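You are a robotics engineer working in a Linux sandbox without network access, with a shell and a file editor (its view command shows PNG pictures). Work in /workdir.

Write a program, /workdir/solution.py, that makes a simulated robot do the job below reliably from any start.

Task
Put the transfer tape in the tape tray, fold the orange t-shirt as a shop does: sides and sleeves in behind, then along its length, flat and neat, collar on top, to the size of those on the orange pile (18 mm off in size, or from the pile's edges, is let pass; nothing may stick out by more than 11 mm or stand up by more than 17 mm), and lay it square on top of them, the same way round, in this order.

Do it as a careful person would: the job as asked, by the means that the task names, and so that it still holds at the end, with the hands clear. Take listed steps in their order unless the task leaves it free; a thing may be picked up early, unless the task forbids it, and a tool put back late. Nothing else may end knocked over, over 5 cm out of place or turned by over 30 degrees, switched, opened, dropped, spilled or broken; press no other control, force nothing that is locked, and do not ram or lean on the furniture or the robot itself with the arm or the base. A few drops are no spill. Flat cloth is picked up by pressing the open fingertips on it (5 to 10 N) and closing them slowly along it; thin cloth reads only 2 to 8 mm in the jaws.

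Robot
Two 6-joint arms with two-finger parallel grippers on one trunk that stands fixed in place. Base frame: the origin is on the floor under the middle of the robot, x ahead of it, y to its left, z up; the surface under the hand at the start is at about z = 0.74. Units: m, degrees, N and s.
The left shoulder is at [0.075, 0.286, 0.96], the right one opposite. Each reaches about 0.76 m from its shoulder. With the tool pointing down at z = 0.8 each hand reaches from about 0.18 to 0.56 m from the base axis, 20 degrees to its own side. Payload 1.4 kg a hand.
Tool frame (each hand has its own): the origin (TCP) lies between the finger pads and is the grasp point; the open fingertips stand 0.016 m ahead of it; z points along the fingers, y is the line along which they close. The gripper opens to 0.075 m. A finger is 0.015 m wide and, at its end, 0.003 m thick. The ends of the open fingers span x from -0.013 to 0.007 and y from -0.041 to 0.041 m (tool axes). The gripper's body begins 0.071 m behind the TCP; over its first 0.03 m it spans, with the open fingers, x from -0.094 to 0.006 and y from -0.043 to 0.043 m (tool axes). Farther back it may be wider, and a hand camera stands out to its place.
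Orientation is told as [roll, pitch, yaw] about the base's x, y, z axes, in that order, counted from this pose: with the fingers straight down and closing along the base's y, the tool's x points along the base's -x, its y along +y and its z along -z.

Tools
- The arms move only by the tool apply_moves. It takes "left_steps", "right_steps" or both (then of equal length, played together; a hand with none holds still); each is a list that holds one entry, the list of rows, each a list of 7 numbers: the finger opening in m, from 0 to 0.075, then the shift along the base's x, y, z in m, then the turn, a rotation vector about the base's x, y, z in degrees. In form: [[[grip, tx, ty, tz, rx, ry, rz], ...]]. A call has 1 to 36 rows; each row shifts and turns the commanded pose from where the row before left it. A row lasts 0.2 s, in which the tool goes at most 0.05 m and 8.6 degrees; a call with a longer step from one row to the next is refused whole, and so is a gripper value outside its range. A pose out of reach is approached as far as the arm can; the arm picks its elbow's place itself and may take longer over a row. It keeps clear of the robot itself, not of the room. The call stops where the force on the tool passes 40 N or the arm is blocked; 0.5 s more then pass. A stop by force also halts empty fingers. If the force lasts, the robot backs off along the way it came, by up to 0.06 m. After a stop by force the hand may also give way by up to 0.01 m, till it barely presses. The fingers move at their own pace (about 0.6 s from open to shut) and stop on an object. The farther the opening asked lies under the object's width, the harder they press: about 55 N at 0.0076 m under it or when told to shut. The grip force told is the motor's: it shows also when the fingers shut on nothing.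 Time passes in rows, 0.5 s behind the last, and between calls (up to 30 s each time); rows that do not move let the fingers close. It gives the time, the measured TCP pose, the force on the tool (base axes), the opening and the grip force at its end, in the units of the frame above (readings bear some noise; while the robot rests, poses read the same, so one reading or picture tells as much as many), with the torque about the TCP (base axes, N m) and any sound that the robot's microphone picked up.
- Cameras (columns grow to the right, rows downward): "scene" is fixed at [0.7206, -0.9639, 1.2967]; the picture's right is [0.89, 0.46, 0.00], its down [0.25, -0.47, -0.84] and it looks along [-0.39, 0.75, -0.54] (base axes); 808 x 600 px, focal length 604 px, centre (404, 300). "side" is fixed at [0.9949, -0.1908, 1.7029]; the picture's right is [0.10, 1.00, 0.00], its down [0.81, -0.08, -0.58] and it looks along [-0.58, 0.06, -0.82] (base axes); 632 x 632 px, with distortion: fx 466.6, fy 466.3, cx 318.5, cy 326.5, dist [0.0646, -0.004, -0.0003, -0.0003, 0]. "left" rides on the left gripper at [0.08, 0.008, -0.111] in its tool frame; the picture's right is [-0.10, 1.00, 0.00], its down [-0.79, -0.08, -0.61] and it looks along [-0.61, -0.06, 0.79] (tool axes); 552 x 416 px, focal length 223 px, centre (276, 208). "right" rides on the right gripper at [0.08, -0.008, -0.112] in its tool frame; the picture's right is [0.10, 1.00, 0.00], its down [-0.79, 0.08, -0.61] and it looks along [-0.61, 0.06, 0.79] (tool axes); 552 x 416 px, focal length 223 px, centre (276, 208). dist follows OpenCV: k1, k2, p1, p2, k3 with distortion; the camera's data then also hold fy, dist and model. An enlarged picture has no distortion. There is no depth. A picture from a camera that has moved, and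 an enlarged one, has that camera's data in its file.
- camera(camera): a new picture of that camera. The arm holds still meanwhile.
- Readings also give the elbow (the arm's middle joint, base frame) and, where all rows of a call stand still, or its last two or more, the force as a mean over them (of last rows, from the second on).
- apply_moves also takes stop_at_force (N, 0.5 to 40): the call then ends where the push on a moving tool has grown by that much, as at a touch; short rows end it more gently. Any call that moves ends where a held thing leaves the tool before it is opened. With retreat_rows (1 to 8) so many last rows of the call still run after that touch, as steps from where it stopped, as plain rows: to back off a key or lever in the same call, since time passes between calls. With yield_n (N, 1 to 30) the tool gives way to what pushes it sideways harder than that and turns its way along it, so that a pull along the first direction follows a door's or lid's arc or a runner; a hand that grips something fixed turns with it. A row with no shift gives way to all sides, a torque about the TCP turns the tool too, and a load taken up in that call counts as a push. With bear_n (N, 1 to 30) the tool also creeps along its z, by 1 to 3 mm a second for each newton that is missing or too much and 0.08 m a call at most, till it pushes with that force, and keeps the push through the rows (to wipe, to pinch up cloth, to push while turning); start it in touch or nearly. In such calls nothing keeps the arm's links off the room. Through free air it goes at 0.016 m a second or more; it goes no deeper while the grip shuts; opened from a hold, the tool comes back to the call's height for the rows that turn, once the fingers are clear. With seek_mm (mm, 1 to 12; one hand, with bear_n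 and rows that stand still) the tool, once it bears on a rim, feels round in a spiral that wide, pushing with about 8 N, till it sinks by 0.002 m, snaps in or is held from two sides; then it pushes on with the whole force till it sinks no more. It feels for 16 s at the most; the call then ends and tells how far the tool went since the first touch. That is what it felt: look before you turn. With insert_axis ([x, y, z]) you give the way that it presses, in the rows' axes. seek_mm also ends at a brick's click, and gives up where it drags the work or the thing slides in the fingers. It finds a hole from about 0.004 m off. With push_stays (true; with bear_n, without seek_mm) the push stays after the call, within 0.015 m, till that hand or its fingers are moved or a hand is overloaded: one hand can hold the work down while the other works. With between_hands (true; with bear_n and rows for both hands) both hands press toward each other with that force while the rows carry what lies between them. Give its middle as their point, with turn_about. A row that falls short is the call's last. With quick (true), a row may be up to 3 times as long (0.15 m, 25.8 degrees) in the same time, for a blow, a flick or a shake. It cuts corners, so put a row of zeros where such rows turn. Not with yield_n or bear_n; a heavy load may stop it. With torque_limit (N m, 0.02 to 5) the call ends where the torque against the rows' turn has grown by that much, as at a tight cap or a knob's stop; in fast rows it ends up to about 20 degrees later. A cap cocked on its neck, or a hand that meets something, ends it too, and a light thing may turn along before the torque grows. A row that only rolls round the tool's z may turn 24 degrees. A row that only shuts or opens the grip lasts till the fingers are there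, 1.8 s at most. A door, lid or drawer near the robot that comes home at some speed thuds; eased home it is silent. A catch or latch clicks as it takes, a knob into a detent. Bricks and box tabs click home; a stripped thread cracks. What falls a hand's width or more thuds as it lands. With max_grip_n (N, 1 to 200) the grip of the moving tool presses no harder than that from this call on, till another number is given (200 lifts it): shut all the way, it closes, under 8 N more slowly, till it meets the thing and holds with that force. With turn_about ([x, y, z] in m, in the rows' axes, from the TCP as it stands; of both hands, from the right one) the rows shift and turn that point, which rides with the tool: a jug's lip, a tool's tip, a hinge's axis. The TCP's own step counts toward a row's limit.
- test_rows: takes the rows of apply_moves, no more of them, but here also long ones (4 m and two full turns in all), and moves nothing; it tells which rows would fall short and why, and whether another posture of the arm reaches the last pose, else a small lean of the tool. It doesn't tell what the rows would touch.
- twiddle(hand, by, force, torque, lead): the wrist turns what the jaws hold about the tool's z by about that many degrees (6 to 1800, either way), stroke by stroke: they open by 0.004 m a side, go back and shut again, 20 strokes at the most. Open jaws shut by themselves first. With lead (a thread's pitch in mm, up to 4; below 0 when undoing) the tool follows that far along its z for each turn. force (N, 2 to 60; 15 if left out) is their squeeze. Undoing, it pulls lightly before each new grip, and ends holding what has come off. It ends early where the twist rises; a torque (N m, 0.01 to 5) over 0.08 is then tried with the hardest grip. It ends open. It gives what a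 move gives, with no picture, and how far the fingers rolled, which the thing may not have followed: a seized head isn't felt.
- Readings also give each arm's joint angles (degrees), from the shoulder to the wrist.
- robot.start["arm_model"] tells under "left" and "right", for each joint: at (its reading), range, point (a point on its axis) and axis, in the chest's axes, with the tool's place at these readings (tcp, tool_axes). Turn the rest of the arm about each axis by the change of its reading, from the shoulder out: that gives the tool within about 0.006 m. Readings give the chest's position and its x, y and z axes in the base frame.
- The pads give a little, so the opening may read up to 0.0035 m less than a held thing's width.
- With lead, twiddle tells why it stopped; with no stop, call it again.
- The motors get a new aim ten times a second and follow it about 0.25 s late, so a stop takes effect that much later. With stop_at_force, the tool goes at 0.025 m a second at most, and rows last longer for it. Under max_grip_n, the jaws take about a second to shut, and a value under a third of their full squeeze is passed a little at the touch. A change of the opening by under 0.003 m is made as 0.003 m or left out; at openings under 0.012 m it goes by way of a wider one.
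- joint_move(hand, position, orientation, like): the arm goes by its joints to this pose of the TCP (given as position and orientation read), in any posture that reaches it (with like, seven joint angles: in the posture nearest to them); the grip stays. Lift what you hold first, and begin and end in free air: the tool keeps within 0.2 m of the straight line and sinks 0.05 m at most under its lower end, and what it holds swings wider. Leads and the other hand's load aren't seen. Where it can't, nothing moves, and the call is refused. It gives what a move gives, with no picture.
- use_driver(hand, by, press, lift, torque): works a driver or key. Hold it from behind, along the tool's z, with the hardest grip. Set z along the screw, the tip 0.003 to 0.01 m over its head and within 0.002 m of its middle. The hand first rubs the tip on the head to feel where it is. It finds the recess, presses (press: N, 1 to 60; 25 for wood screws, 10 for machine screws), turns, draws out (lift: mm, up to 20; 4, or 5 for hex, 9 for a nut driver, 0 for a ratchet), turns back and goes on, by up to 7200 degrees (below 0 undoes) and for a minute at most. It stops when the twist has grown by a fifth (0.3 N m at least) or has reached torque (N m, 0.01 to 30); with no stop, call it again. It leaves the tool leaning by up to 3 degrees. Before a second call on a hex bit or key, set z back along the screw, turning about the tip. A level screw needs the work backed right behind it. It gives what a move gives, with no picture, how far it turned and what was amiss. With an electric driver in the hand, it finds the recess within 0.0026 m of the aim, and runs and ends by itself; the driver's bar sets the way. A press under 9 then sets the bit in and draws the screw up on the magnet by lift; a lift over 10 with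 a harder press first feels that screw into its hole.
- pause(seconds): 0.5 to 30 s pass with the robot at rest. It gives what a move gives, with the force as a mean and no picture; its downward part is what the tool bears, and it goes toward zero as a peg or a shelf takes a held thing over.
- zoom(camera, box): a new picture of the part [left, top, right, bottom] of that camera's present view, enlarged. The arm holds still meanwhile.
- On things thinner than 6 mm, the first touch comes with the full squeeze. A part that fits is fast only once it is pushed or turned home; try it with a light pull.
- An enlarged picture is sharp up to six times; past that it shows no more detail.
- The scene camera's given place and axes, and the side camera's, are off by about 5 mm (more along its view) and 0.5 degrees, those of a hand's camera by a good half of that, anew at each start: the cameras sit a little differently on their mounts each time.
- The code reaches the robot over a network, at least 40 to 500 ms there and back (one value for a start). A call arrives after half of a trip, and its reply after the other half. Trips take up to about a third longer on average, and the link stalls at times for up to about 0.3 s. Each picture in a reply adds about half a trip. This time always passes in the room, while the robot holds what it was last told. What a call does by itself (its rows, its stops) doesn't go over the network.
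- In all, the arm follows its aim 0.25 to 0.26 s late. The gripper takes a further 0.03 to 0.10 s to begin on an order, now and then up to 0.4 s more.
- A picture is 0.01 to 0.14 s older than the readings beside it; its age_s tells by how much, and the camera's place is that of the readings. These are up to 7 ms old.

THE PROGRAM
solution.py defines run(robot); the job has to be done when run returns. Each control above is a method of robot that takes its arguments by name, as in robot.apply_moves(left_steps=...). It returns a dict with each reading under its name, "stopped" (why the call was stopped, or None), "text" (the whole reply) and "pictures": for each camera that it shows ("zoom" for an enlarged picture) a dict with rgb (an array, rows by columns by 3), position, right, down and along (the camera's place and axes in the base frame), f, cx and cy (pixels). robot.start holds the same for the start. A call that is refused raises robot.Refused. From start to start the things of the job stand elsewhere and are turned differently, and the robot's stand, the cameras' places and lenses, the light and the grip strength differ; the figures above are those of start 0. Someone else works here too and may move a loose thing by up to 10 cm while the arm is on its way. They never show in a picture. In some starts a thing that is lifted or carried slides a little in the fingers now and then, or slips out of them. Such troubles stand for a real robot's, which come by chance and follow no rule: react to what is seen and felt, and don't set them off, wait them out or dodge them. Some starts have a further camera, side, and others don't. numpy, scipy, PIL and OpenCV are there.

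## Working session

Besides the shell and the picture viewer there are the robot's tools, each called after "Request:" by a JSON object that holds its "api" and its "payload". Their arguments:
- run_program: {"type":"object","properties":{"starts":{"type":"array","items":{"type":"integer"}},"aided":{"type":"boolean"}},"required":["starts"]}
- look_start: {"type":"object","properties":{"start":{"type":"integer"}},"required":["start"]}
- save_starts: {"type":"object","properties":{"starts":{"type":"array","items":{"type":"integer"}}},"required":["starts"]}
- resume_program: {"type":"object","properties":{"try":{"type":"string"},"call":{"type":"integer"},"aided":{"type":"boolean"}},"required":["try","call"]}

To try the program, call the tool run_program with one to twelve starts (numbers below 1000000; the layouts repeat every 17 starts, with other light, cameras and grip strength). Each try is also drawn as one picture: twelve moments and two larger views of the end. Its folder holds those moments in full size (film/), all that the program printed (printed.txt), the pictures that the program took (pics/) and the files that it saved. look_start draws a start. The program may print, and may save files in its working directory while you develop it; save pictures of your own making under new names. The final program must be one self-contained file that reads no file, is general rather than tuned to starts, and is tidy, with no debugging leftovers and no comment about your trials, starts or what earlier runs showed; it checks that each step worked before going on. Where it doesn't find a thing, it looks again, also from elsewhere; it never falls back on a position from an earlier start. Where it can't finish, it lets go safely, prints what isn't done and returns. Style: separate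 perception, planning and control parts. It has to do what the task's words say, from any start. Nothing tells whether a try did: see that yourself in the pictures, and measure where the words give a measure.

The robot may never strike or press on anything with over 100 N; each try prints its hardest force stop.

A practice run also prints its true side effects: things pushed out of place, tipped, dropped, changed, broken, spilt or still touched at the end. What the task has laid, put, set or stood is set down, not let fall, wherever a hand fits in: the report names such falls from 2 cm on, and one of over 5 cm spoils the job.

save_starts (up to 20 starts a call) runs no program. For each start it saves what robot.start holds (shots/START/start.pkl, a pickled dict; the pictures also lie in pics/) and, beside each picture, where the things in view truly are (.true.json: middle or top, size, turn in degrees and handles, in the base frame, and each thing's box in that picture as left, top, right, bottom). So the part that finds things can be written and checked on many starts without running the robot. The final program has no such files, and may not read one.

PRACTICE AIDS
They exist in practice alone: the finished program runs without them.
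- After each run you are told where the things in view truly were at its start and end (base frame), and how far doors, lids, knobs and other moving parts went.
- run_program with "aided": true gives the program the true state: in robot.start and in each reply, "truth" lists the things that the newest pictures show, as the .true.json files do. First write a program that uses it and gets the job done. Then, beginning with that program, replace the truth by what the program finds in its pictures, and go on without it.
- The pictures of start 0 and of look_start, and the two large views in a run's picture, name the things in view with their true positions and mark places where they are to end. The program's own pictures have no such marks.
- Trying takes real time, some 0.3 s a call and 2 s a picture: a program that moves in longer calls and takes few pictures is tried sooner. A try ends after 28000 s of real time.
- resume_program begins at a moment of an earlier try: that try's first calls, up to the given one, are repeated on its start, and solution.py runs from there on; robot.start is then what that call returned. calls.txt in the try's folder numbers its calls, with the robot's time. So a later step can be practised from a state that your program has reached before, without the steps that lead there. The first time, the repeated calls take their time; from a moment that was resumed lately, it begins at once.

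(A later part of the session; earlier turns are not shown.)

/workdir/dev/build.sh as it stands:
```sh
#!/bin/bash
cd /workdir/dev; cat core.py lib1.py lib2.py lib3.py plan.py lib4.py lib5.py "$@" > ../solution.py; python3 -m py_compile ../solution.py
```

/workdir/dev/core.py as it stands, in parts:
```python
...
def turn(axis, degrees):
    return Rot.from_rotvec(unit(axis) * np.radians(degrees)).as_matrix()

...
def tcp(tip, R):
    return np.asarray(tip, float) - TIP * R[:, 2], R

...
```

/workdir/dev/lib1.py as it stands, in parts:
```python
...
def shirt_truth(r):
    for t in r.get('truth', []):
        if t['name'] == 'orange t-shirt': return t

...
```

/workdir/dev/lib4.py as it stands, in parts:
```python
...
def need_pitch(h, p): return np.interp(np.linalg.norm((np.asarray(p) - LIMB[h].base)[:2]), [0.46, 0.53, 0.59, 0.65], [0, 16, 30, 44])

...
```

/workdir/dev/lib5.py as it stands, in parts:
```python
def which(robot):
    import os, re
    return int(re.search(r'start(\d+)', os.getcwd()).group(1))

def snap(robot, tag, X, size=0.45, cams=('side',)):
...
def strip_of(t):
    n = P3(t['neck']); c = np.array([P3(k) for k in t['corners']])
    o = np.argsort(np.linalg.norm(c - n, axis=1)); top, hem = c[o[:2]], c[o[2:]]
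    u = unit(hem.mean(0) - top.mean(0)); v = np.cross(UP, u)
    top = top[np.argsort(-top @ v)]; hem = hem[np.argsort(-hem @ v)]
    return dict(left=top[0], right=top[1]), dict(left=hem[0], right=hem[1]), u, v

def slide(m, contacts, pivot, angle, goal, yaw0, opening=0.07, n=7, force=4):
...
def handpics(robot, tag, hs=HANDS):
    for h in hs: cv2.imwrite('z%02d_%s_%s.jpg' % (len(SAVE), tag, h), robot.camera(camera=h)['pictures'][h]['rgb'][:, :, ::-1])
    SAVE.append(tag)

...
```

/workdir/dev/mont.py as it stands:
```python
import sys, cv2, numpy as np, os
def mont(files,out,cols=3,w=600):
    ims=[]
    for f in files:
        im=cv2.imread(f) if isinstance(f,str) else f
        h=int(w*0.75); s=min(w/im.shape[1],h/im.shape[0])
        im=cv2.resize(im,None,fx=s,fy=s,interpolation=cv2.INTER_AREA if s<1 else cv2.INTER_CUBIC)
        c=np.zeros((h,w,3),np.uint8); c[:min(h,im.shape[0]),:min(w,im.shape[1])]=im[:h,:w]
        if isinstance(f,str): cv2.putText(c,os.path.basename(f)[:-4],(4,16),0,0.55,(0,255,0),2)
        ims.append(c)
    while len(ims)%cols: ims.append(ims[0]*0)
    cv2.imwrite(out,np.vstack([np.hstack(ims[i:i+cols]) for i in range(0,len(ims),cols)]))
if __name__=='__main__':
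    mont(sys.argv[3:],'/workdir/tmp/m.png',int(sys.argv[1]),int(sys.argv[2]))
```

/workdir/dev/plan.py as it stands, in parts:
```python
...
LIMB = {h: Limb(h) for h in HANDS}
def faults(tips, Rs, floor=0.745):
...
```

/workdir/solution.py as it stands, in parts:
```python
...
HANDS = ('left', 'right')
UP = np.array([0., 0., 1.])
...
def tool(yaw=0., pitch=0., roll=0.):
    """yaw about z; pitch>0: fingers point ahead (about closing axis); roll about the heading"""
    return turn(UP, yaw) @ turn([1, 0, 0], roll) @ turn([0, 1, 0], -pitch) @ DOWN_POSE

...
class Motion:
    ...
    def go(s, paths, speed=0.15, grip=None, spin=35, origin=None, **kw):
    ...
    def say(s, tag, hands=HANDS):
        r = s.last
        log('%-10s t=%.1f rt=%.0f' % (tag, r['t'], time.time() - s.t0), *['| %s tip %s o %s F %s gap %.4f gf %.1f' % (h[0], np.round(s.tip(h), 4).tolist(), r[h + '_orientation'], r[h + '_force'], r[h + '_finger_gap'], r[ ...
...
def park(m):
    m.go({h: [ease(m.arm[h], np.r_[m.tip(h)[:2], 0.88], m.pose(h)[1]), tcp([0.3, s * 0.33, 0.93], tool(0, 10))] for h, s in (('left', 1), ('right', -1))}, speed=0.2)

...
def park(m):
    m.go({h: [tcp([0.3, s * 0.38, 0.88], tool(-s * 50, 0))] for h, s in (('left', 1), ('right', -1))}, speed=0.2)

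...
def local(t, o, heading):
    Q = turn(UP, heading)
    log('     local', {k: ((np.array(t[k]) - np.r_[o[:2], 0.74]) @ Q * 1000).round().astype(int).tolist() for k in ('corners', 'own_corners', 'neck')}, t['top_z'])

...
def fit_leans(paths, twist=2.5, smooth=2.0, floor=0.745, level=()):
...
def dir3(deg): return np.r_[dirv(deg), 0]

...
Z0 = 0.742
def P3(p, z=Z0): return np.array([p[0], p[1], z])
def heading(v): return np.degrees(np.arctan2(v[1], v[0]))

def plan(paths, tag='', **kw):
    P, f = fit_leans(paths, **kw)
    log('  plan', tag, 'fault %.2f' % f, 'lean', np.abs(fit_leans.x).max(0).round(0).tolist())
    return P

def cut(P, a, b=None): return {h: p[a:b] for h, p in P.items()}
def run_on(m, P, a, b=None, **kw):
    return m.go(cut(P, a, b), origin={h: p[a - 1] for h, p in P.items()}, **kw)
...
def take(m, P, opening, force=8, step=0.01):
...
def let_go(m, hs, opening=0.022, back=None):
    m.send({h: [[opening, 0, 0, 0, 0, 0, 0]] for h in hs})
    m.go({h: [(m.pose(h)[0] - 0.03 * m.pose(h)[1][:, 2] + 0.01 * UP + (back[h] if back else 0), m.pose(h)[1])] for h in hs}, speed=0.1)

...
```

View /workdir/tmp/m.png

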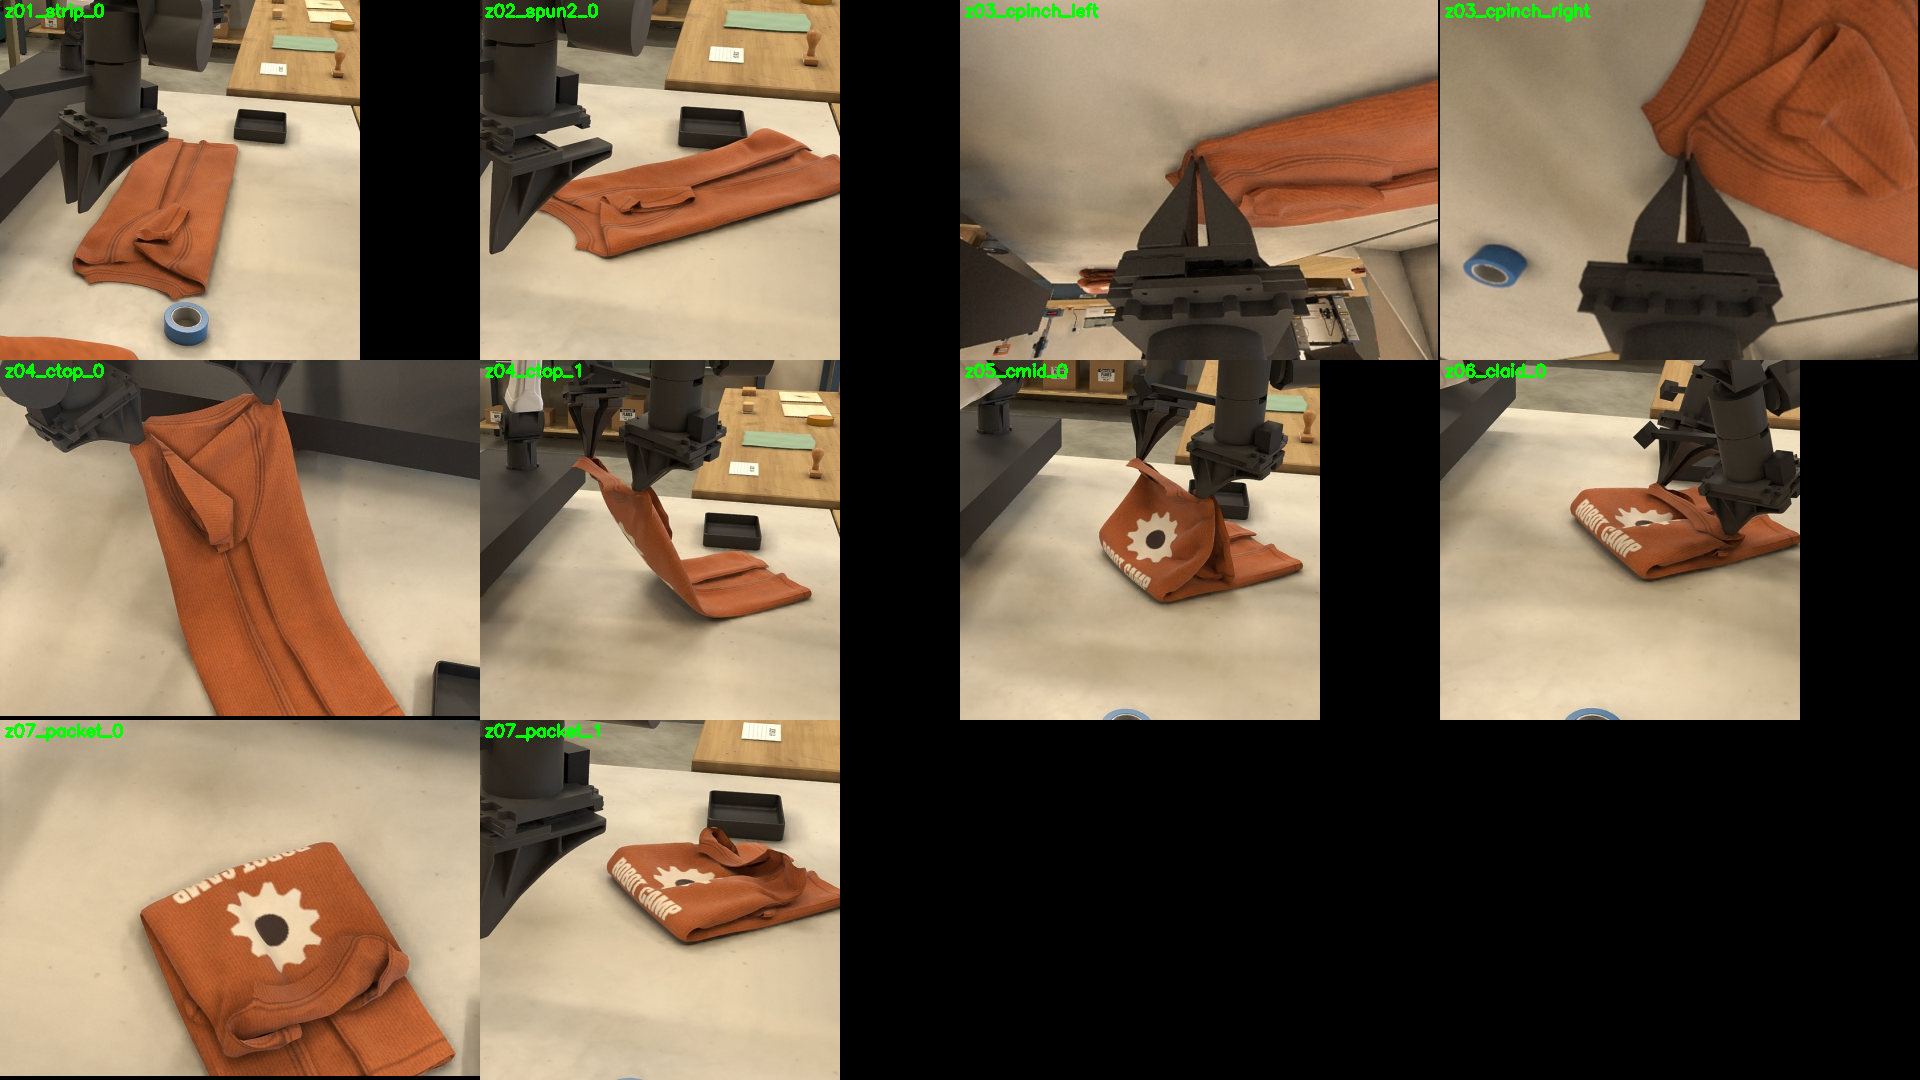

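```bash
cd /workdir/dev; cat >> lib5.py <<'EOF'

def roll_paths(top, u, v, prof, diag=15, inset=(0.03, 0.015)):
    S = dict(left=1, right=-1); paths = {}; th = heading(u)
    for h in HANDS:
        a = top[h] + inset[0] * u - S[h] * inset[1] * v
        paths[h] = [(a + s * u + z * UP, tool(th - 90 - S[h] * diag)) for s, z in prof]
    return paths

def roll_profile(H=0.40, back=-0.05, turn_at=0.30, fold=0.38, end=0.15):
    return [(0, 0), (back * 0.2, 0.03), (back, 0.15), (back, 0.28), (back, H), (back + 0.33 * (turn_at - back), H), (back + 0.66 * (turn_at - back), H), (turn_at, H),
            ((turn_at + fold) / 2 + 0.02, (H + 0.25) / 2), (fold + 0.03, 0.25), (fold - 0.06, 0.19), ((fold + end) / 2 - 0.03, 0.12), (end, 0.05), (end + 0.005, 0.022)]

def roll_fold(m, robot, P, c, u):
    m.go(cut(P, 1, 2), speed=0.1); m.say('lifted')
    m.go(cut(P, 2, 5), speed=0.16); m.say('top')
    snap(robot, 'rtop', c + 0.1 * u + 0.18 * UP, 0.55, ('scene', 'side'))
    run_on(m, P, 5, 7, speed=0.16)
    snap(robot, 'rover', c + 0.15 * u + 0.18 * UP, 0.55, ('scene', 'side'))
    run_on(m, P, 7, 10, speed=0.16)
    snap(robot, 'rfar', c + 0.3 * u + 0.1 * UP, 0.45, ('scene', 'side'))
    run_on(m, P, 10, speed=0.12); m.say('laid')
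    snap(robot, 'rlaid', c + 0.28 * u, 0.35)
    let_go(m, HANDS); park(m)
EOF
cat > e16.py <<'EOF'
def run(robot):
    m = Motion(robot)
    t = snap(robot, 'strip', [0.37, 0, Z0], 0.5)
    top, hem, u, v = strip_of(t); c = (top['left'] + top['right']) / 2
    slide(m, dict(left=c + 0.07 * u, right=c + 0.36 * u), c, -heading(u), (0.245, -0.04), dict(right=-50, left=-50))
    t = snap(robot, 'spun2', [0.5, 0.0, Z0], 0.5)
    top, hem, u, v = strip_of(t); c = (top['left'] + top['right']) / 2
    P = plan(roll_paths(top, u, v, roll_profile()), 'roll', level=[0])
    take(m, P, 0.035); handpics(robot, 'rpinch')
    roll_fold(m, robot, P, c, u)
    t = snap(robot, 'packet', c + 0.28 * u, 0.33, ('scene', 'side')); local(t, c, heading(u))
EOF
./build.sh e16.py; cd /workdir; python3 - <<'EOF'
import solution as S, numpy as np
S.log=print
u=S.dir3(0); v=S.dir3(90); c=S.P3((0.245,-0.04))
top=dict(left=c+0.105*v,right=c-0.105*v)
P=S.plan(S.roll_paths(top,u,v,S.roll_profile()),'',level=[0]); print(S.fit_leans.x.round(0), S.fit_leans.f.round(1))
EOF
```

```text
  plan  fault 0.11 lean [25.0, 44.0, 2.0, 20.0, 42.0, 2.0]
[[ -7.   2.   1.   7.   2.   0.]
 [ -7.  -2.   0.   7.  -3.   0.]
 [-10.  -6.   0.   9.  -8.   0.]
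 [-15. -12.  -0.  13. -15.  -0.]
 [-24. -21.  -0.  20. -26.  -0.]
 [-21. -23.  -0.  15. -25.  -0.]
 [-21. -30.  -1.  13. -29.  -1.]
 [-25. -44.  -2.  15. -41.  -2.]
 [-24. -43.  -2.  13. -40.  -1.]
 [-23. -44.  -2.  12. -42.  -2.]
 [-15. -27.  -1.   8. -26.  -1.]
 [-10. -17.  -0.   6. -17.  -0.]
 [ -8. -11.   0.   6. -13.   0.]
 [ -7.  -8.   0.   6. -11.   0.]] [0.  0.  0.  0.  0.1 0.  0.  0.1 0.  0.1 0.  0.  0.  0. ]
```

Request:
{"api": "resume_program", "payload": {"try": "006_start41", "call": 34, "aided": true}}

```text
start 41: the program ran to its end; ended at 132 s after 32 calls; force stops 0; side effects: none; picture: runs/020_start41/film.png
truly, at the start (base frame, m): transfer tape middle [0.439, -0.358, 0.75], turned -157.0 degrees; tape tray top [0.5, 0.3, 0.744], turned -90.0 degrees; orange t-shirt middle [0.418, -0.103, 0.742], its own corners (two of the hem, then the upper outer ends) [[0.674, -0.29, 0.742], [0.681, 0.074, 0.743], [0.297, 0.174, 0.743], [0.286, -0.375, 0.743]], the middle of its top edge [0.194, -0.099, 0.742], 100% lying open; folded orange t-shirt middle [0.32, -0.545, 0.771], turned -82.0 degrees; folded orange t-shirt middle [0.322, -0.548, 0.75], turned -85.0 degrees; tape tray middle [0.5, 0.3, 0.754], turned -90.0 degrees
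truly, at the end (base frame, m): transfer tape middle [0.431, -0.364, 0.75], turned -147.0 degrees; tape tray top [0.5, 0.3, 0.744], turned -90.0 degrees; orange t-shirt middle [0.559, -0.055, 0.752], its own corners (two of the hem, then the upper outer ends) [[0.477, -0.112, 0.742], [0.588, 0.116, 0.749], [0.528, -0.008, 0.744], [0.574, -0.251, 0.748]], the middle of its top edge [0.417, -0.054, 0.742], 44% lying open; folded orange t-shirt middle [0.32, -0.545, 0.771], turned -82.0 degrees; folded orange t-shirt middle [0.322, -0.548, 0.75], turned -85.0 degrees; tape tray middle [0.5, 0.3, 0.754], turned -90.0 degrees
```

```bash
cd /workdir; d=$(ls -d runs/* | tail -1); cut -c1-290 $d/log.txt; python3 dev/mont.py 5 390 $d/z*.jpg
```

```text
  PIC strip {'corners': [[0.527, -0.265, 0.752], [0.5, 0.184, 0.745], [0.278, 0.184, 0.757], [0.31, -0.282, 0.757]], 'own_corners': [[0.382, -0.28, 0.742], [0.483, -0.267, 0.742], [0.393, 0.093, 0.741], [0.403, 0.09, 0.747]], 'neck': [0.369, 0.196, 0.742], 'top_z': 0.765}
  plan slide fault 0.02 lean [0.0, 0.0, 0.0, 16.0, 24.0, 1.0]
bear       t=79.2 rt=18 | l tip [0.3943, 0.1128, 0.7469] o [-0.2, -0.5, -50.0] F [0.4, 0.2, 3.3] gap 0.0700 gf 0.2 | r tip [0.4124, -0.1758, 0.744] o [0.4, -3.9, -50.2] F [-0.9, -0.2, 3.4] gap 0.0700 gf 0.1
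turned     t=84.2 rt=52 | l tip [0.3257, -0.0393, 0.7463] o [-1.4, -0.9, 36.8] F [-0.7, 2.9, 4.8] gap 0.0700 gf 0.0 | r tip [0.6187, -0.0421, 0.7508] o [-1.7, -31.3, 34.4] F [-1.4, -2.2, 2.0] gap 0.0700 gf 0.0
  PIC spun2 {'corners': [[0.7, 0.034, 0.743], [0.265, 0.073, 0.745], [0.247, -0.143, 0.756], [0.699, -0.165, 0.745]], 'own_corners': [[0.705, -0.115, 0.752], [0.696, -0.007, 0.742], [0.347, -0.034, 0.741], [0.351, -0.024, 0.745]], 'neck': [0.243, -0.054, 0.742], 'top_z': 0.766}
  plan roll fault 0.10 lean [27.0, 48.0, 2.0, 22.0, 41.0, 2.0]
over       t=95.8 rt=73 | l tip [0.2951, 0.056, 0.7504] o [0.3, -4.1, -108.6] F [0.2, 0.6, 0.5] gap 0.0351 gf 0.1 | r tip [0.2778, -0.1288, 0.7495] o [0.0, 6.1, -78.7] F [0.0, 0.1, -0.4] gap 0.0351 gf 0.1
bear       t=97.6 rt=83 | l tip [0.2949, 0.0559, 0.7454] o [0.3, -4.0, -108.7] F [-0.7, 1.0, 7.5] gap 0.0351 gf 0.1 | r tip [0.2783, -0.1283, 0.7471] o [0.2, 6.3, -78.6] F [-2.0, -2.7, 9.8] gap 0.0349 gf 0.1
closed     t=108.8 rt=156 | l tip [0.2959, 0.0553, 0.7451] o [0.6, -4.0, -109.0] F [-0.6, 1.2, 6.7] gap 0.0059 gf 9.5 | r tip [0.2856, -0.1223, 0.7478] o [1.8, 7.4, -78.7] F [0.3, -1.3, 5.6] gap 0.0022 gf 52.1
lifted     t=110.5 rt=185 | l tip [0.2818, 0.057, 0.7581] o [3.2, -4.3, -109.3] F [0.9, -1.6, -2.0] gap 0.0059 gf 8.8 | r tip [0.2616, -0.1331, 0.7651] o [2.0, 6.1, -78.7] F [1.3, 0.6, -0.3] gap 0.0020 gf 52.0
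top        t=114.0 rt=234 | l tip [0.2434, 0.0614, 1.1436] o [28.6, -13.7, -112.5] F [0.4, 0.6, -2.4] gap 0.0056 gf 7.2 | r tip [0.223, -0.1285, 1.1385] o [28.3, 15.1, -73.1] F [-1.3, -0.5, -1.6] gap 0.0020 gf 52.1
  PIC rtop {'corners': [[0.328, -0.117, 0.75], [0.335, 0.09, 0.742], [0.186, 0.067, 1.014], [0.206, -0.187, 0.965]], 'own_corners': [[0.311, -0.059, 0.741], [0.292, 0.061, 0.742], [0.227, -0.002, 1.04], [0.221, -0.194, 0.962]], 'neck': [0.191, -0.044, 1.102], 'top_z': 1.154}
  PIC rover {'corners': [[0.493, 0.09, 0.793], [0.441, 0.097, 0.744], [0.434, -0.211, 0.947], [0.476, -0.2, 0.961]], 'own_corners': [[0.396, -0.106, 0.742], [0.441, 0.097, 0.744], [0.461, -0.012, 1.036], [0.452, -0.215, 0.969]], 'neck': [0.43, -0.056, 1.09], 'top_z': 1.152}
  PIC rfar {'corners': [[0.72, 0.081, 0.767], [0.566, 0.1, 0.746], [0.495, -0.123, 0.752], [0.695, -0.228, 0.818]], 'own_corners': [[0.496, -0.122, 0.742], [0.597, 0.114, 0.744], [0.693, -0.022, 0.884], [0.695, -0.228, 0.818]], 'neck': [0.667, -0.067, 0.931], 'top_z': 0.999}
laid       t=125.2 rt=308 | l tip [0.4484, 0.0463, 0.7678] o [11.9, -3.0, -109.0] F [-0.7, 0.7, 0.9] gap 0.0032 gf 52.4 | r tip [0.4302, -0.1428, 0.7651] o [10.8, 1.3, -78.4] F [-1.1, 0.2, 0.0] gap 0.0020 gf 52.0
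  PIC rlaid {'corners': [[0.697, 0.082, 0.748], [0.429, 0.056, 0.762], [0.431, -0.165, 0.753], [0.59, -0.246, 0.745]], 'own_corners': [[0.477, -0.112, 0.742], [0.588, 0.116, 0.749], [0.528, -0.008, 0.744], [0.574, -0.251, 0.748]], 'neck': [0.417, -0.054, 0.742], 'top_z': 0.778}
  PIC packet {'corners': [[0.697, 0.082, 0.748], [0.419, 0.061, 0.745], [0.434, -0.164, 0.756], [0.59, -0.246, 0.745]], 'own_corners': [[0.477, -0.112, 0.742], [0.588, 0.116, 0.749], [0.528, -0.008, 0.744], [0.574, -0.251, 0.748]], 'neck': [0.417, -0.054, 0.742], 'top_z': 0.779}
     local {'corners': [[432, 147, 8], [156, 107, 5], [186, -116, 16], [348, -188, 5]], 'own_corners': [[226, -62, 2], [321, 173, 9], [270, 46, 4], [332, -194, 8]], 'neck': [162, -8, 2]} 0.779
```

View /workdir/tmp/m.png

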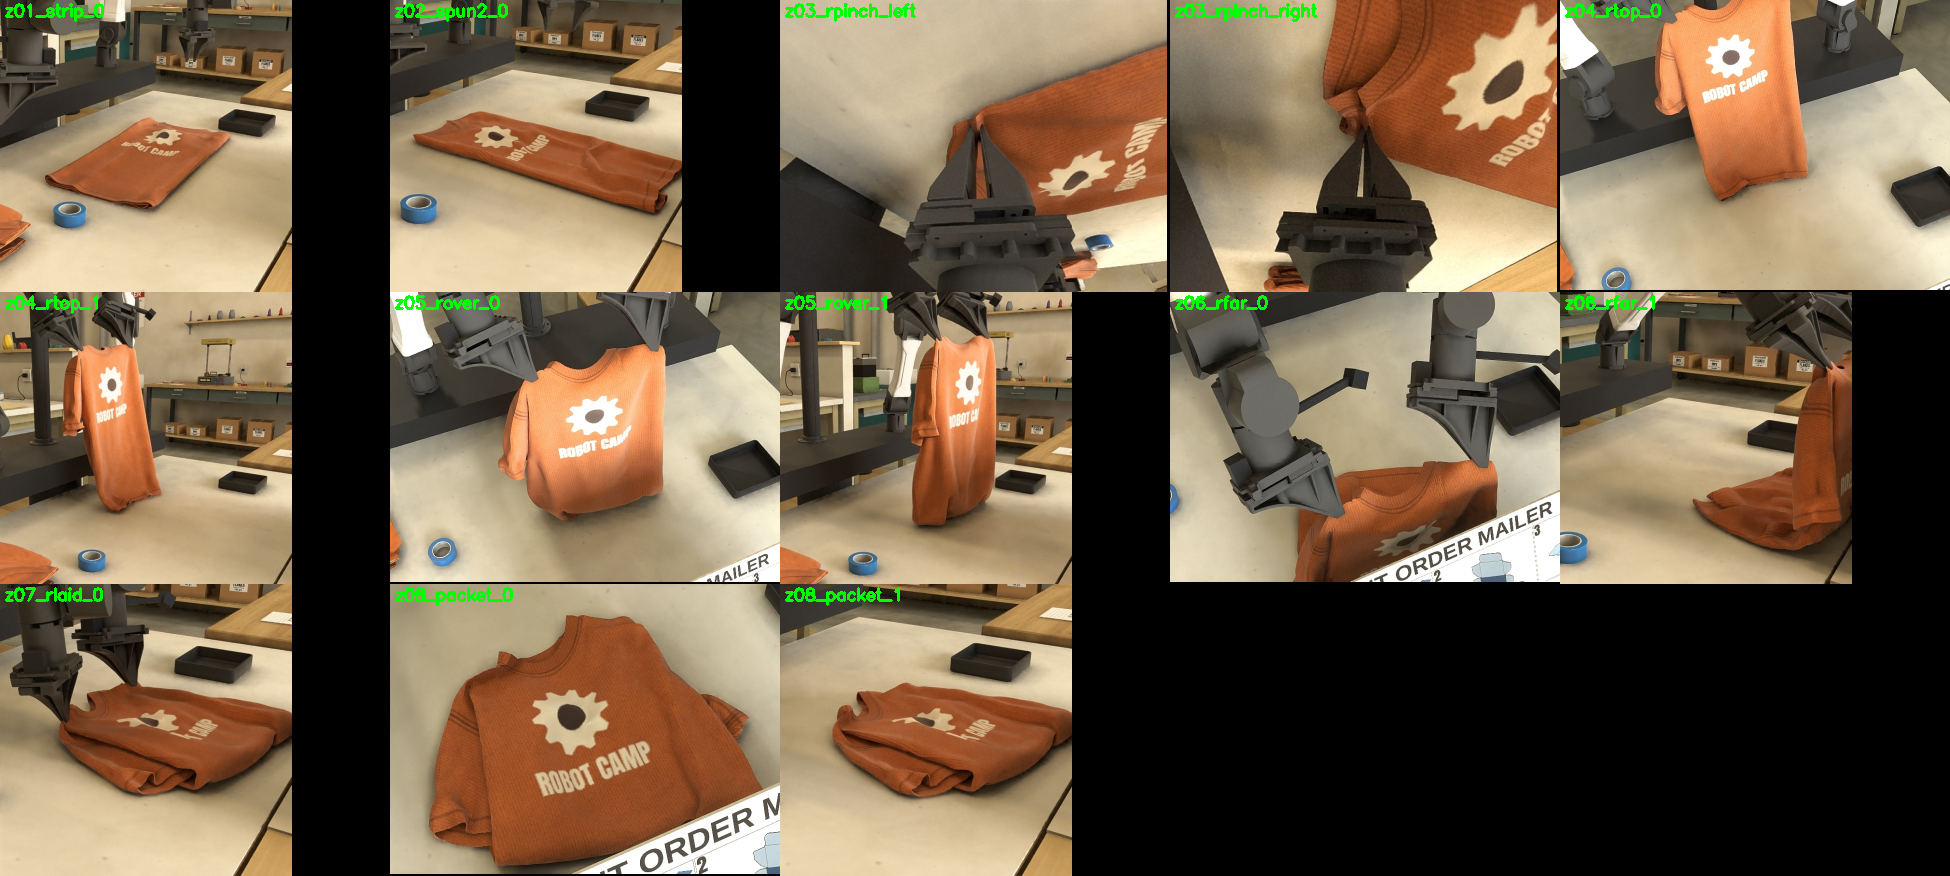

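```bash
cd /workdir; python3 dev/mont.py 6 325 $(for s in 0 1 2 3 4 5 6 7 8 9 10 11 12 13 14 15 16 24 33 41 50 58 67; do ls shots/$s/pics/*scene.png; done); cat shots/0/pics/000_left.true.json | head -c 1500; ls shots/0/pics
```

```text
{"time_s": 0.0, "things": [{"name": "transfer tape", "centre": [0.602, -0.542, 0.75], "size": [0.052, 0.049, 0.02], "yaw": -166.0, "tilt": 0, "foot_top_z": [0.74, 0.76], "box": [41, 254, 70, 272]}, {"name": "tape tray", "top": [0.5, 0.3, 0.744], "size": [0.116, 0.096], "yaw": -90.0}, {"name": "orange t-shirt", "centre": [0.42, -0.09, 0.742], "corners": [[0.691, -0.255, 0.742], [0.667, 0.109, 0.743], [0.276, 0.176, 0.743], [0.311, -0.372, 0.743]], "top_z": 0.748, "own_corners": [[0.691, -0.255, 0.742], [0.667, 0.109, 0.743], [0.276, 0.176, 0.743], [0.311, -0.372, 0.743]], "lies_open": 1.0, "neck": [0.196, -0.104, 0.742], "box": [28, 29, 364, 272]}, {"name": "folded orange t-shirt", "centre": [0.277, -0.566, 0.771], "size": [0.215, 0.244, 0.021], "yaw": -91.0, "tilt": 0, "foot_top_z": [0.761, 0.781]}, {"name": "folded orange t-shirt", "centre": [0.275, -0.576, 0.75], "size": [0.215, 0.244, 0.021], "yaw": -94.0, "tilt": 0, "foot_top_z": [0.738, 0.762]}, {"name": "tape tray", "centre": [0.5, 0.3, 0.754], "size": [0.13, 0.11, 0.028], "yaw": -90.0, "tilt": 0, "foot_top_z": [0.74, 0.768], "box": [373, 187, 454, 237]}]}000_left.json
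000_left.png
000_left.true.json
000_right.json
000_right.png
000_right.true.json
000_scene.json
000_scene.png
000_scene.true.json
000_side.json
000_side.png
000_side.true.json
```

View /workdir/tmp/m.png

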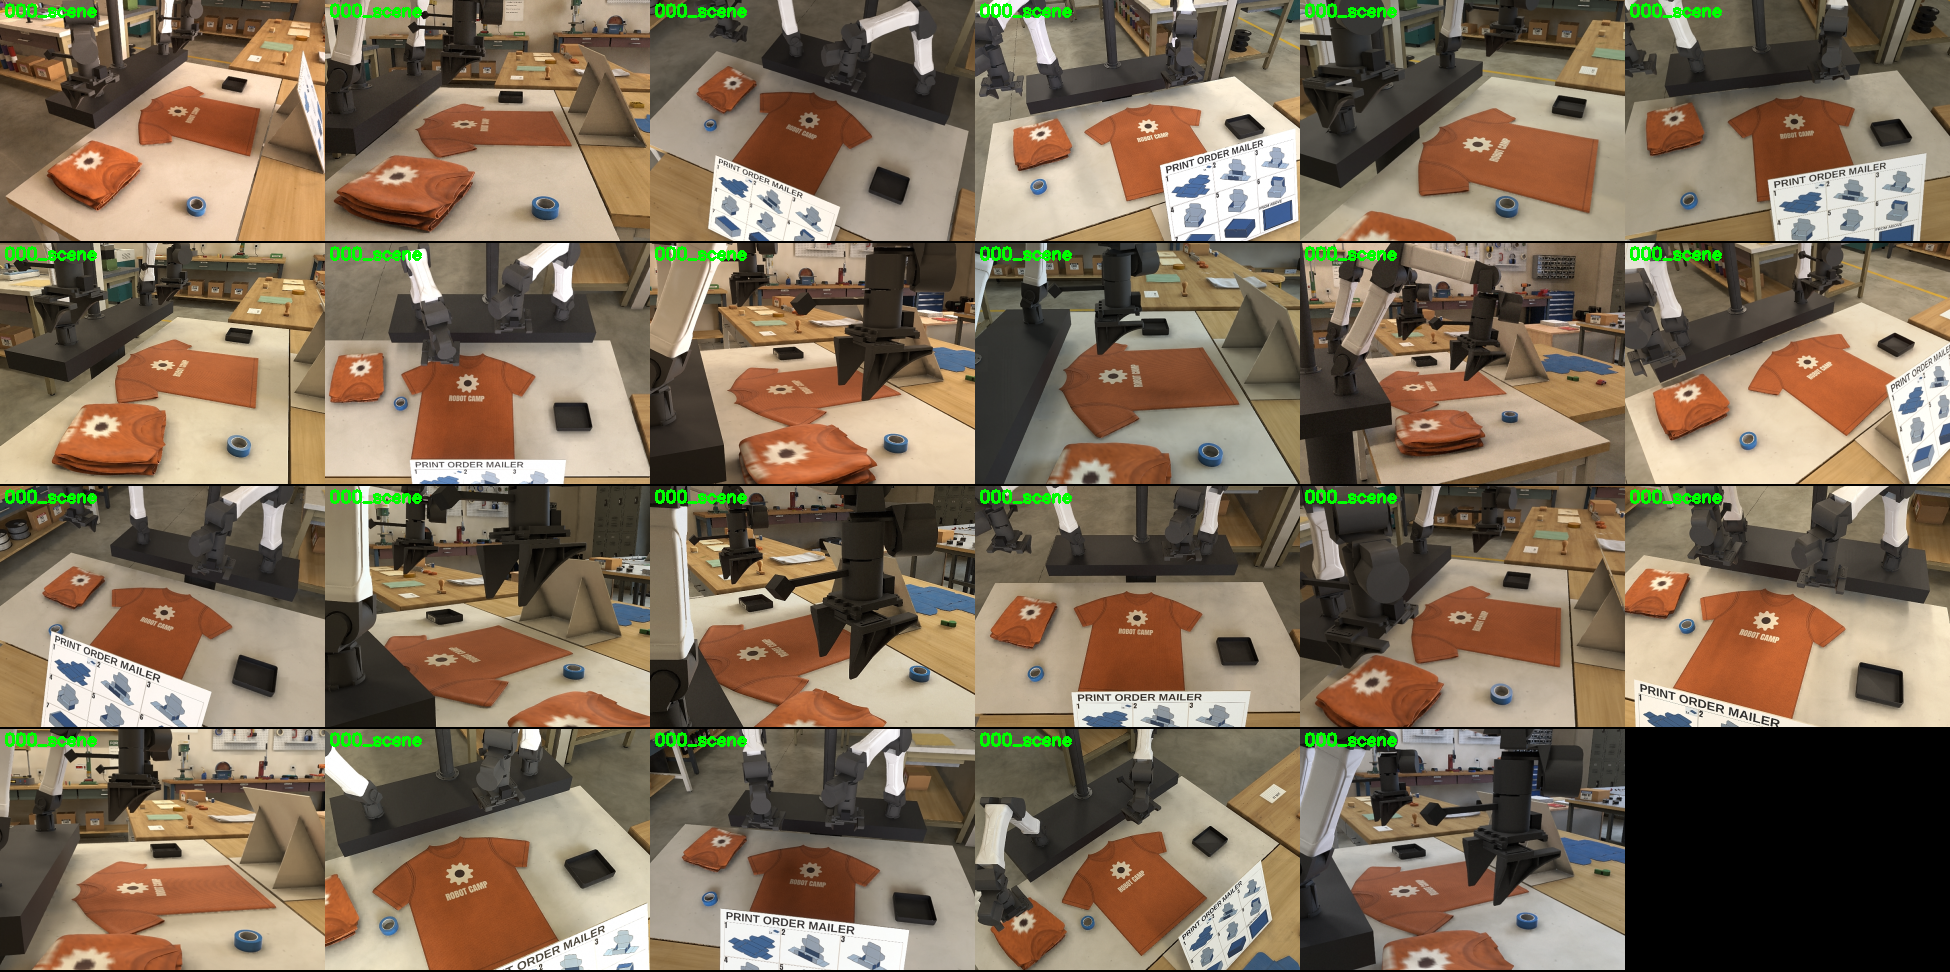

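```bash
cd /workdir/dev; cat > e17.py <<'EOF'
import pickle
def run(robot):
    m = Motion(robot); park(m)
    t = shirt_truth(robot.start); c = np.array(t['centre'])
    rng = np.random.default_rng(which(robot)); out = []
    for h, s in (('left', 1), ('right', -1)):
        n = 0
        while n < 14:
            z = rng.choice([0.79, 0.85, 0.95, 1.05])
            p = np.array([rng.uniform(0.28, 0.6), c[1] + rng.uniform(-0.2, 0.2) + s * 0.06, z])
            az = heading(p - LIMB[h].base)
            R = turn(np.cross(dir3(az), UP), need_pitch(h, p) + rng.uniform(0, 25)) @ turn(dir3(az), rng.uniform(-20, 20)) @ tool(az + rng.uniform(-90, 90))
            if faults({h: p[None]}, {h: R[None]}).max() > 0 or s * p[1] < -0.2: continue
            m.go({h: [tcp(p, R)]}, speed=0.24, spin=42, grip={h: 0.03 if n % 2 else 0.07})
            r = robot.camera(camera=h); out.append((h, r)); n += 1
        park(m)
    pickle.dump((robot.start, out), open('cal.pkl', 'wb'))
EOF
./build.sh e17.py
```

```text
(no output)
```

Request:
{"api": "run_program", "payload": {"starts": [0,3,7,12,14,16], "aided": true}}

```text
start 0: the program ran to its end; ended at 95 s after 59 calls; force stops 0; side effects: none; picture: runs/021_start0/film.png
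truly, at the start (base frame, m): transfer tape middle [0.602, -0.542, 0.75], turned -166.0 degrees; tape tray top [0.5, 0.3, 0.744], turned -90.0 degrees; orange t-shirt middle [0.42, -0.09, 0.742], its own corners (two of the hem, then the upper outer ends) [[0.691, -0.255, 0.742], [0.667, 0.109, 0.743], [0.276, 0.176, 0.743], [0.311, -0.372, 0.743]], the middle of its top edge [0.196, -0.104, 0.742], 100% lying open; folded orange t-shirt middle [0.277, -0.566, 0.771], turned -91.0 degrees; folded orange t-shirt middle [0.275, -0.576, 0.75], turned -94.0 degrees; tape tray middle [0.5, 0.3, 0.754], turned -90.0 degrees
truly, at the end (base frame, m): transfer tape middle [0.602, -0.542, 0.75], turned -166.0 degrees; tape tray top [0.5, 0.3, 0.744], turned -90.0 degrees; orange t-shirt middle [0.42, -0.09, 0.742], its own corners (two of the hem, then the upper outer ends) [[0.691, -0.255, 0.742], [0.667, 0.109, 0.743], [0.276, 0.176, 0.743], [0.311, -0.372, 0.743]], the middle of its top edge [0.196, -0.104, 0.742], 100% lying open; folded orange t-shirt middle [0.277, -0.566, 0.771], turned -91.0 degrees; folded orange t-shirt middle [0.275, -0.576, 0.75], turned -94.0 degrees; tape tray middle [0.5, 0.3, 0.754], turned -90.0 degrees
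truly, parts that move: blue mailer tuck flap turns from 90 (shut) to 0 (open) degrees: -0 at the start, -0 to -0 on the way, -0 at the end

start 3: the program ran to its end; ended at 91 s after 59 calls; force stops 0; side effects: none; picture: runs/021_start3/film.png
truly, at the start (base frame, m): transfer tape middle [0.529, -0.421, 0.75], turned -23.0 degrees; tape tray top [0.5, 0.45, 0.744], turned -90.0 degrees; orange t-shirt middle [0.429, 0.049, 0.742], its own corners (two of the hem, then the upper outer ends) [[0.678, -0.147, 0.742], [0.698, 0.217, 0.743], [0.318, 0.331, 0.743], [0.287, -0.217, 0.743]], the middle of its top edge [0.205, 0.062, 0.742], 100% lying open; folded orange t-shirt middle [0.318, -0.399, 0.771], turned -82.0 degrees; folded orange t-shirt middle [0.32, -0.402, 0.75], turned -85.0 degrees; tape tray middle [0.5, 0.45, 0.754], turned -90.0 degrees
truly, at the end (base frame, m): transfer tape middle [0.529, -0.421, 0.75], turned -23.0 degrees; tape tray top [0.5, 0.45, 0.744], turned -90.0 degrees; orange t-shirt middle [0.429, 0.049, 0.742], its own corners (two of the hem, then the upper outer ends) [[0.678, -0.147, 0.742], [0.698, 0.217, 0.743], [0.318, 0.331, 0.743], [0.287, -0.217, 0.743]], the middle of its top edge [0.205, 0.062, 0.742], 100% lying open; folded orange t-shirt middle [0.318, -0.399, 0.771], turned -82.0 degrees; folded orange t-shirt middle [0.32, -0.402, 0.75], turned -85.0 degrees; tape tray middle [0.5, 0.45, 0.754], turned -90.0 degrees

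start 7: the program ran to its end; ended at 81 s after 59 calls; force stops 0; side effects: none; picture: runs/021_start7/film.png
truly, at the start (base frame, m): transfer tape middle [0.439, -0.358, 0.75], turned -157.0 degrees; tape tray top [0.5, 0.3, 0.744], turned -90.0 degrees; orange t-shirt middle [0.418, -0.103, 0.742], its own corners (two of the hem, then the upper outer ends) [[0.674, -0.29, 0.742], [0.681, 0.074, 0.743], [0.297, 0.174, 0.743], [0.286, -0.375, 0.743]], the middle of its top edge [0.194, -0.099, 0.742], 100% lying open; folded orange t-shirt middle [0.32, -0.545, 0.771], turned -82.0 degrees; tape tray middle [0.5, 0.3, 0.754], turned -90.0 degrees; folded orange t-shirt middle [0.322, -0.548, 0.75], turned -85.0 degrees
truly, at the end (base frame, m): transfer tape middle [0.439, -0.358, 0.75], turned -157.0 degrees; tape tray top [0.5, 0.3, 0.744], turned -90.0 degrees; orange t-shirt middle [0.418, -0.103, 0.742], its own corners (two of the hem, then the upper outer ends) [[0.674, -0.29, 0.742], [0.681, 0.074, 0.743], [0.297, 0.174, 0.743], [0.286, -0.375, 0.743]], the middle of its top edge [0.194, -0.099, 0.742], 100% lying open; folded orange t-shirt middle [0.32, -0.545, 0.771], turned -82.0 degrees; folded orange t-shirt middle [0.322, -0.548, 0.75], turned -85.0 degrees; tape tray middle [0.5, 0.3, 0.754], turned -90.0 degrees

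start 12: the program ran to its end; ended at 90 s after 59 calls; force stops 0; side effects: none; picture: runs/021_start12/film.png
truly, at the start (base frame, m): transfer tape middle [0.655, -0.387, 0.75], turned 60.0 degrees; tape tray top [0.55, 0.35, 0.744], turned -90.0 degrees; orange t-shirt middle [0.466, -0.048, 0.742], its own corners (two of the hem, then the upper outer ends) [[0.723, -0.234, 0.742], [0.728, 0.13, 0.743], [0.344, 0.228, 0.743], [0.335, -0.32, 0.743]], the middle of its top edge [0.242, -0.044, 0.742], 100% lying open; folded orange t-shirt middle [0.41, -0.479, 0.771], turned -91.0 degrees; folded orange t-shirt middle [0.408, -0.489, 0.75], turned -93.0 degrees; tape tray middle [0.55, 0.35, 0.754], turned -90.0 degrees
truly, at the end (base frame, m): transfer tape middle [0.655, -0.387, 0.75], turned 60.0 degrees; tape tray top [0.55, 0.35, 0.744], turned -90.0 degrees; orange t-shirt middle [0.466, -0.047, 0.742], its own corners (two of the hem, then the upper outer ends) [[0.72, -0.235, 0.742], [0.728, 0.13, 0.743], [0.344, 0.228, 0.742], [0.338, -0.319, 0.742]], the middle of its top edge [0.242, -0.044, 0.742], 100% lying open; folded orange t-shirt middle [0.41, -0.479, 0.771], turned -91.0 degrees; folded orange t-shirt middle [0.408, -0.489, 0.75], turned -93.0 degrees; tape tray middle [0.55, 0.35, 0.754], turned -90.0 degrees

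start 14: the program ran to its end; ended at 96 s after 59 calls; force stops 0; side effects: none; picture: runs/021_start14/film.png
truly, at the start (base frame, m): transfer tape middle [0.665, -0.256, 0.75], turned 87.0 degrees; tape tray top [0.5, 0.5, 0.744], turned -90.0 degrees; orange t-shirt middle [0.412, 0.091, 0.742], its own corners (two of the hem, then the upper outer ends) [[0.681, -0.076, 0.742], [0.661, 0.288, 0.743], [0.27, 0.358, 0.743], [0.301, -0.19, 0.743]], the middle of its top edge [0.188, 0.079, 0.742], 100% lying open; folded orange t-shirt middle [0.313, -0.324, 0.771], turned -67.0 degrees; folded orange t-shirt middle [0.315, -0.329, 0.75], turned -70.0 degrees; tape tray middle [0.5, 0.5, 0.754], turned -90.0 degrees
truly, at the end (base frame, m): transfer tape middle [0.665, -0.256, 0.75], turned 87.0 degrees; tape tray top [0.5, 0.5, 0.744], turned -90.0 degrees; orange t-shirt middle [0.412, 0.091, 0.742], its own corners (two of the hem, then the upper outer ends) [[0.681, -0.076, 0.742], [0.661, 0.288, 0.743], [0.27, 0.358, 0.743], [0.301, -0.19, 0.743]], the middle of its top edge [0.188, 0.079, 0.742], 100% lying open; folded orange t-shirt middle [0.313, -0.324, 0.771], turned -67.0 degrees; folded orange t-shirt middle [0.315, -0.329, 0.75], turned -70.0 degrees; tape tray middle [0.5, 0.5, 0.754], turned -90.0 degrees

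start 16: the program ran to its end; ended at 73 s after 59 calls; force stops 0; side effects: none; picture: runs/021_start16/film.png
truly, at the start (base frame, m): transfer tape middle [0.552, -0.37, 0.75], turned -41.0 degrees; tape tray top [0.5, 0.35, 0.744], turned -90.0 degrees; orange t-shirt middle [0.429, -0.032, 0.742], its own corners (two of the hem, then the upper outer ends) [[0.687, -0.217, 0.742], [0.69, 0.148, 0.743], [0.305, 0.244, 0.743], [0.3, -0.305, 0.743]], the middle of its top edge [0.205, -0.03, 0.742], 100% lying open; folded orange t-shirt middle [0.287, -0.458, 0.771], turned -101.0 degrees; folded orange t-shirt middle [0.283, -0.471, 0.75], turned -104.0 degrees; tape tray middle [0.5, 0.35, 0.754], turned -90.0 degrees
truly, at the end (base frame, m): transfer tape middle [0.552, -0.37, 0.75], turned -41.0 degrees; tape tray top [0.5, 0.35, 0.744], turned -90.0 degrees; orange t-shirt middle [0.429, -0.032, 0.742], its own corners (two of the hem, then the upper outer ends) [[0.687, -0.217, 0.742], [0.69, 0.148, 0.743], [0.305, 0.244, 0.743], [0.3, -0.305, 0.743]], the middle of its top edge [0.205, -0.03, 0.742], 100% lying open; folded orange t-shirt middle [0.287, -0.458, 0.771], turned -101.0 degrees; folded orange t-shirt middle [0.283, -0.471, 0.75], turned -104.0 degrees; tape tray middle [0.5, 0.35, 0.754], turned -90.0 degrees
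```

```bash
cd /workdir; cat runs/021_start*/log.txt | cut -c1-200 | head; python3 dev/mont.py 7 280 $(ls runs/021_start3/pics/*.png | tail -28); python3 - <<'EOF'
import pickle
st,out=pickle.load(open('runs/021_start3/cal.pkl','rb'))
h,r=out[0]
print({k:v for k,v in r.items() if k not in('pictures','truth','text')}); print({k:v for k,v in r['pictures'][h].items() if k!='rgb'}); print(st['arm_model'])
EOF
```

```text
   NOTE ['right hand out of reach, approached as far as the arm can: row 6 (row 6: joint 6 at its end (1 is at the shoulder); short by 0.01 m and 7.0 degrees)']
   NOTE ['right hand out of reach, approached as far as the arm can: row 1 (row 1: joint 6 at its end (1 is at the shoulder); short by 0.01 m and 8.0 degrees)']
   NOTE ['left hand out of reach, approached as far as the arm can: row 1 (row 1: joint 4 at its end (1 is at the shoulder); short by 0.018 m and 0.0 degrees)']
{'stopped': None, 'taken': ''}
{'position': array([0.3897, 0.1014, 0.8596]), 'right': array([ 0.9423,  0.3336, -0.0257]), 'down': array([ 0.1458, -0.3403,  0.9289]), 'along': array([ 0.3012, -0.8791, -0.3693]), 'f': 223.3, 'cx': 276.0, 'cy': 208.0, 'age_s': 0.047}
{'left': {'at': [21.48, 21.63, 0.0, 85.33, 73.38, 89.94, 21.47], 'range': [[-148.0, 173.0], [-88.0, 118.0], [0.0, 0.0], [2.0, 175.0], [-88.0, 88.0], [2.0, 178.0], [-118.0, 118.0]], 'point': [[0.06, 0.3, -0.0409], [0.0786, 0.2927, 0.0], [0.0786, 0.2927, 0.0], [0.1691, 0.257, 0.2454], [0.4035, 0.1648, 0.2314], [0.4399, 0.1505, 0.1571], [0.4029, 0.165, 0.1221]], 'axis': [[0.0, 0.0, -1.0], [0.3662, 0.9305, 0.0], [0.0, 0.0, 0.0], [0.3662, 0.9305, 0.0], [0.3662, 0.9305, 0.0], [0.9305, -0.3662, -0.0058], [0.0058, -0.0012, 1.0]], 'slides': [False, False, False, False, False, False, False], 'tcp': [0.3581, 0.1652, -0.0087], 'tool_axes':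 [[-1.0, 0.0002, 0.0058], [0.0002, 1.0, 0.0012], [-0.0058, 0.0012, -1.0]]}, 'right': {'at': [-30.42, 5.29, 0.0, 98.98, 75.38, 90.9, -30.19], 'range': [[-148.0, 173.0], [-88.0, 118.0], [0.0, 0.0], [2.0, 175.0], [-88.0, 88.0], [2.0, 178.0], [-118.0, 118.0]], 'point': [[0.06, -0.3, -0.0409], [0.0773, -0.3101, 0.0], [0.0773, -0.3101, 0.0], [0.0982, -0.3224, 0.2629], [0.3158, -0.4501, 0.2607], [0.3502, -0.4704, 0.1869], [0.3161, -0.451, 0.1514]], 'axis': [[0.0, 0.0, 1.0], [0.5063, 0.8624, 0.0], [0.0, 0.0, 0.0], [0.5063, 0.8624, 0.0], [0.5063, 0.8624, 0.0], [-0.8624, 0.5063, -0.0062], [-0.0026, -0.0168, -0.9999]], 'slides': [False, False, False, False, False, False, False], 'tcp': [0.2717, -0.453, 0.0205], 'tool_axes': [[-1.0, 0.0041, 0.0026], [0.004, 0.9999, -0.0168], [-0.0026, -0.0168, -0.9999]]}}
```

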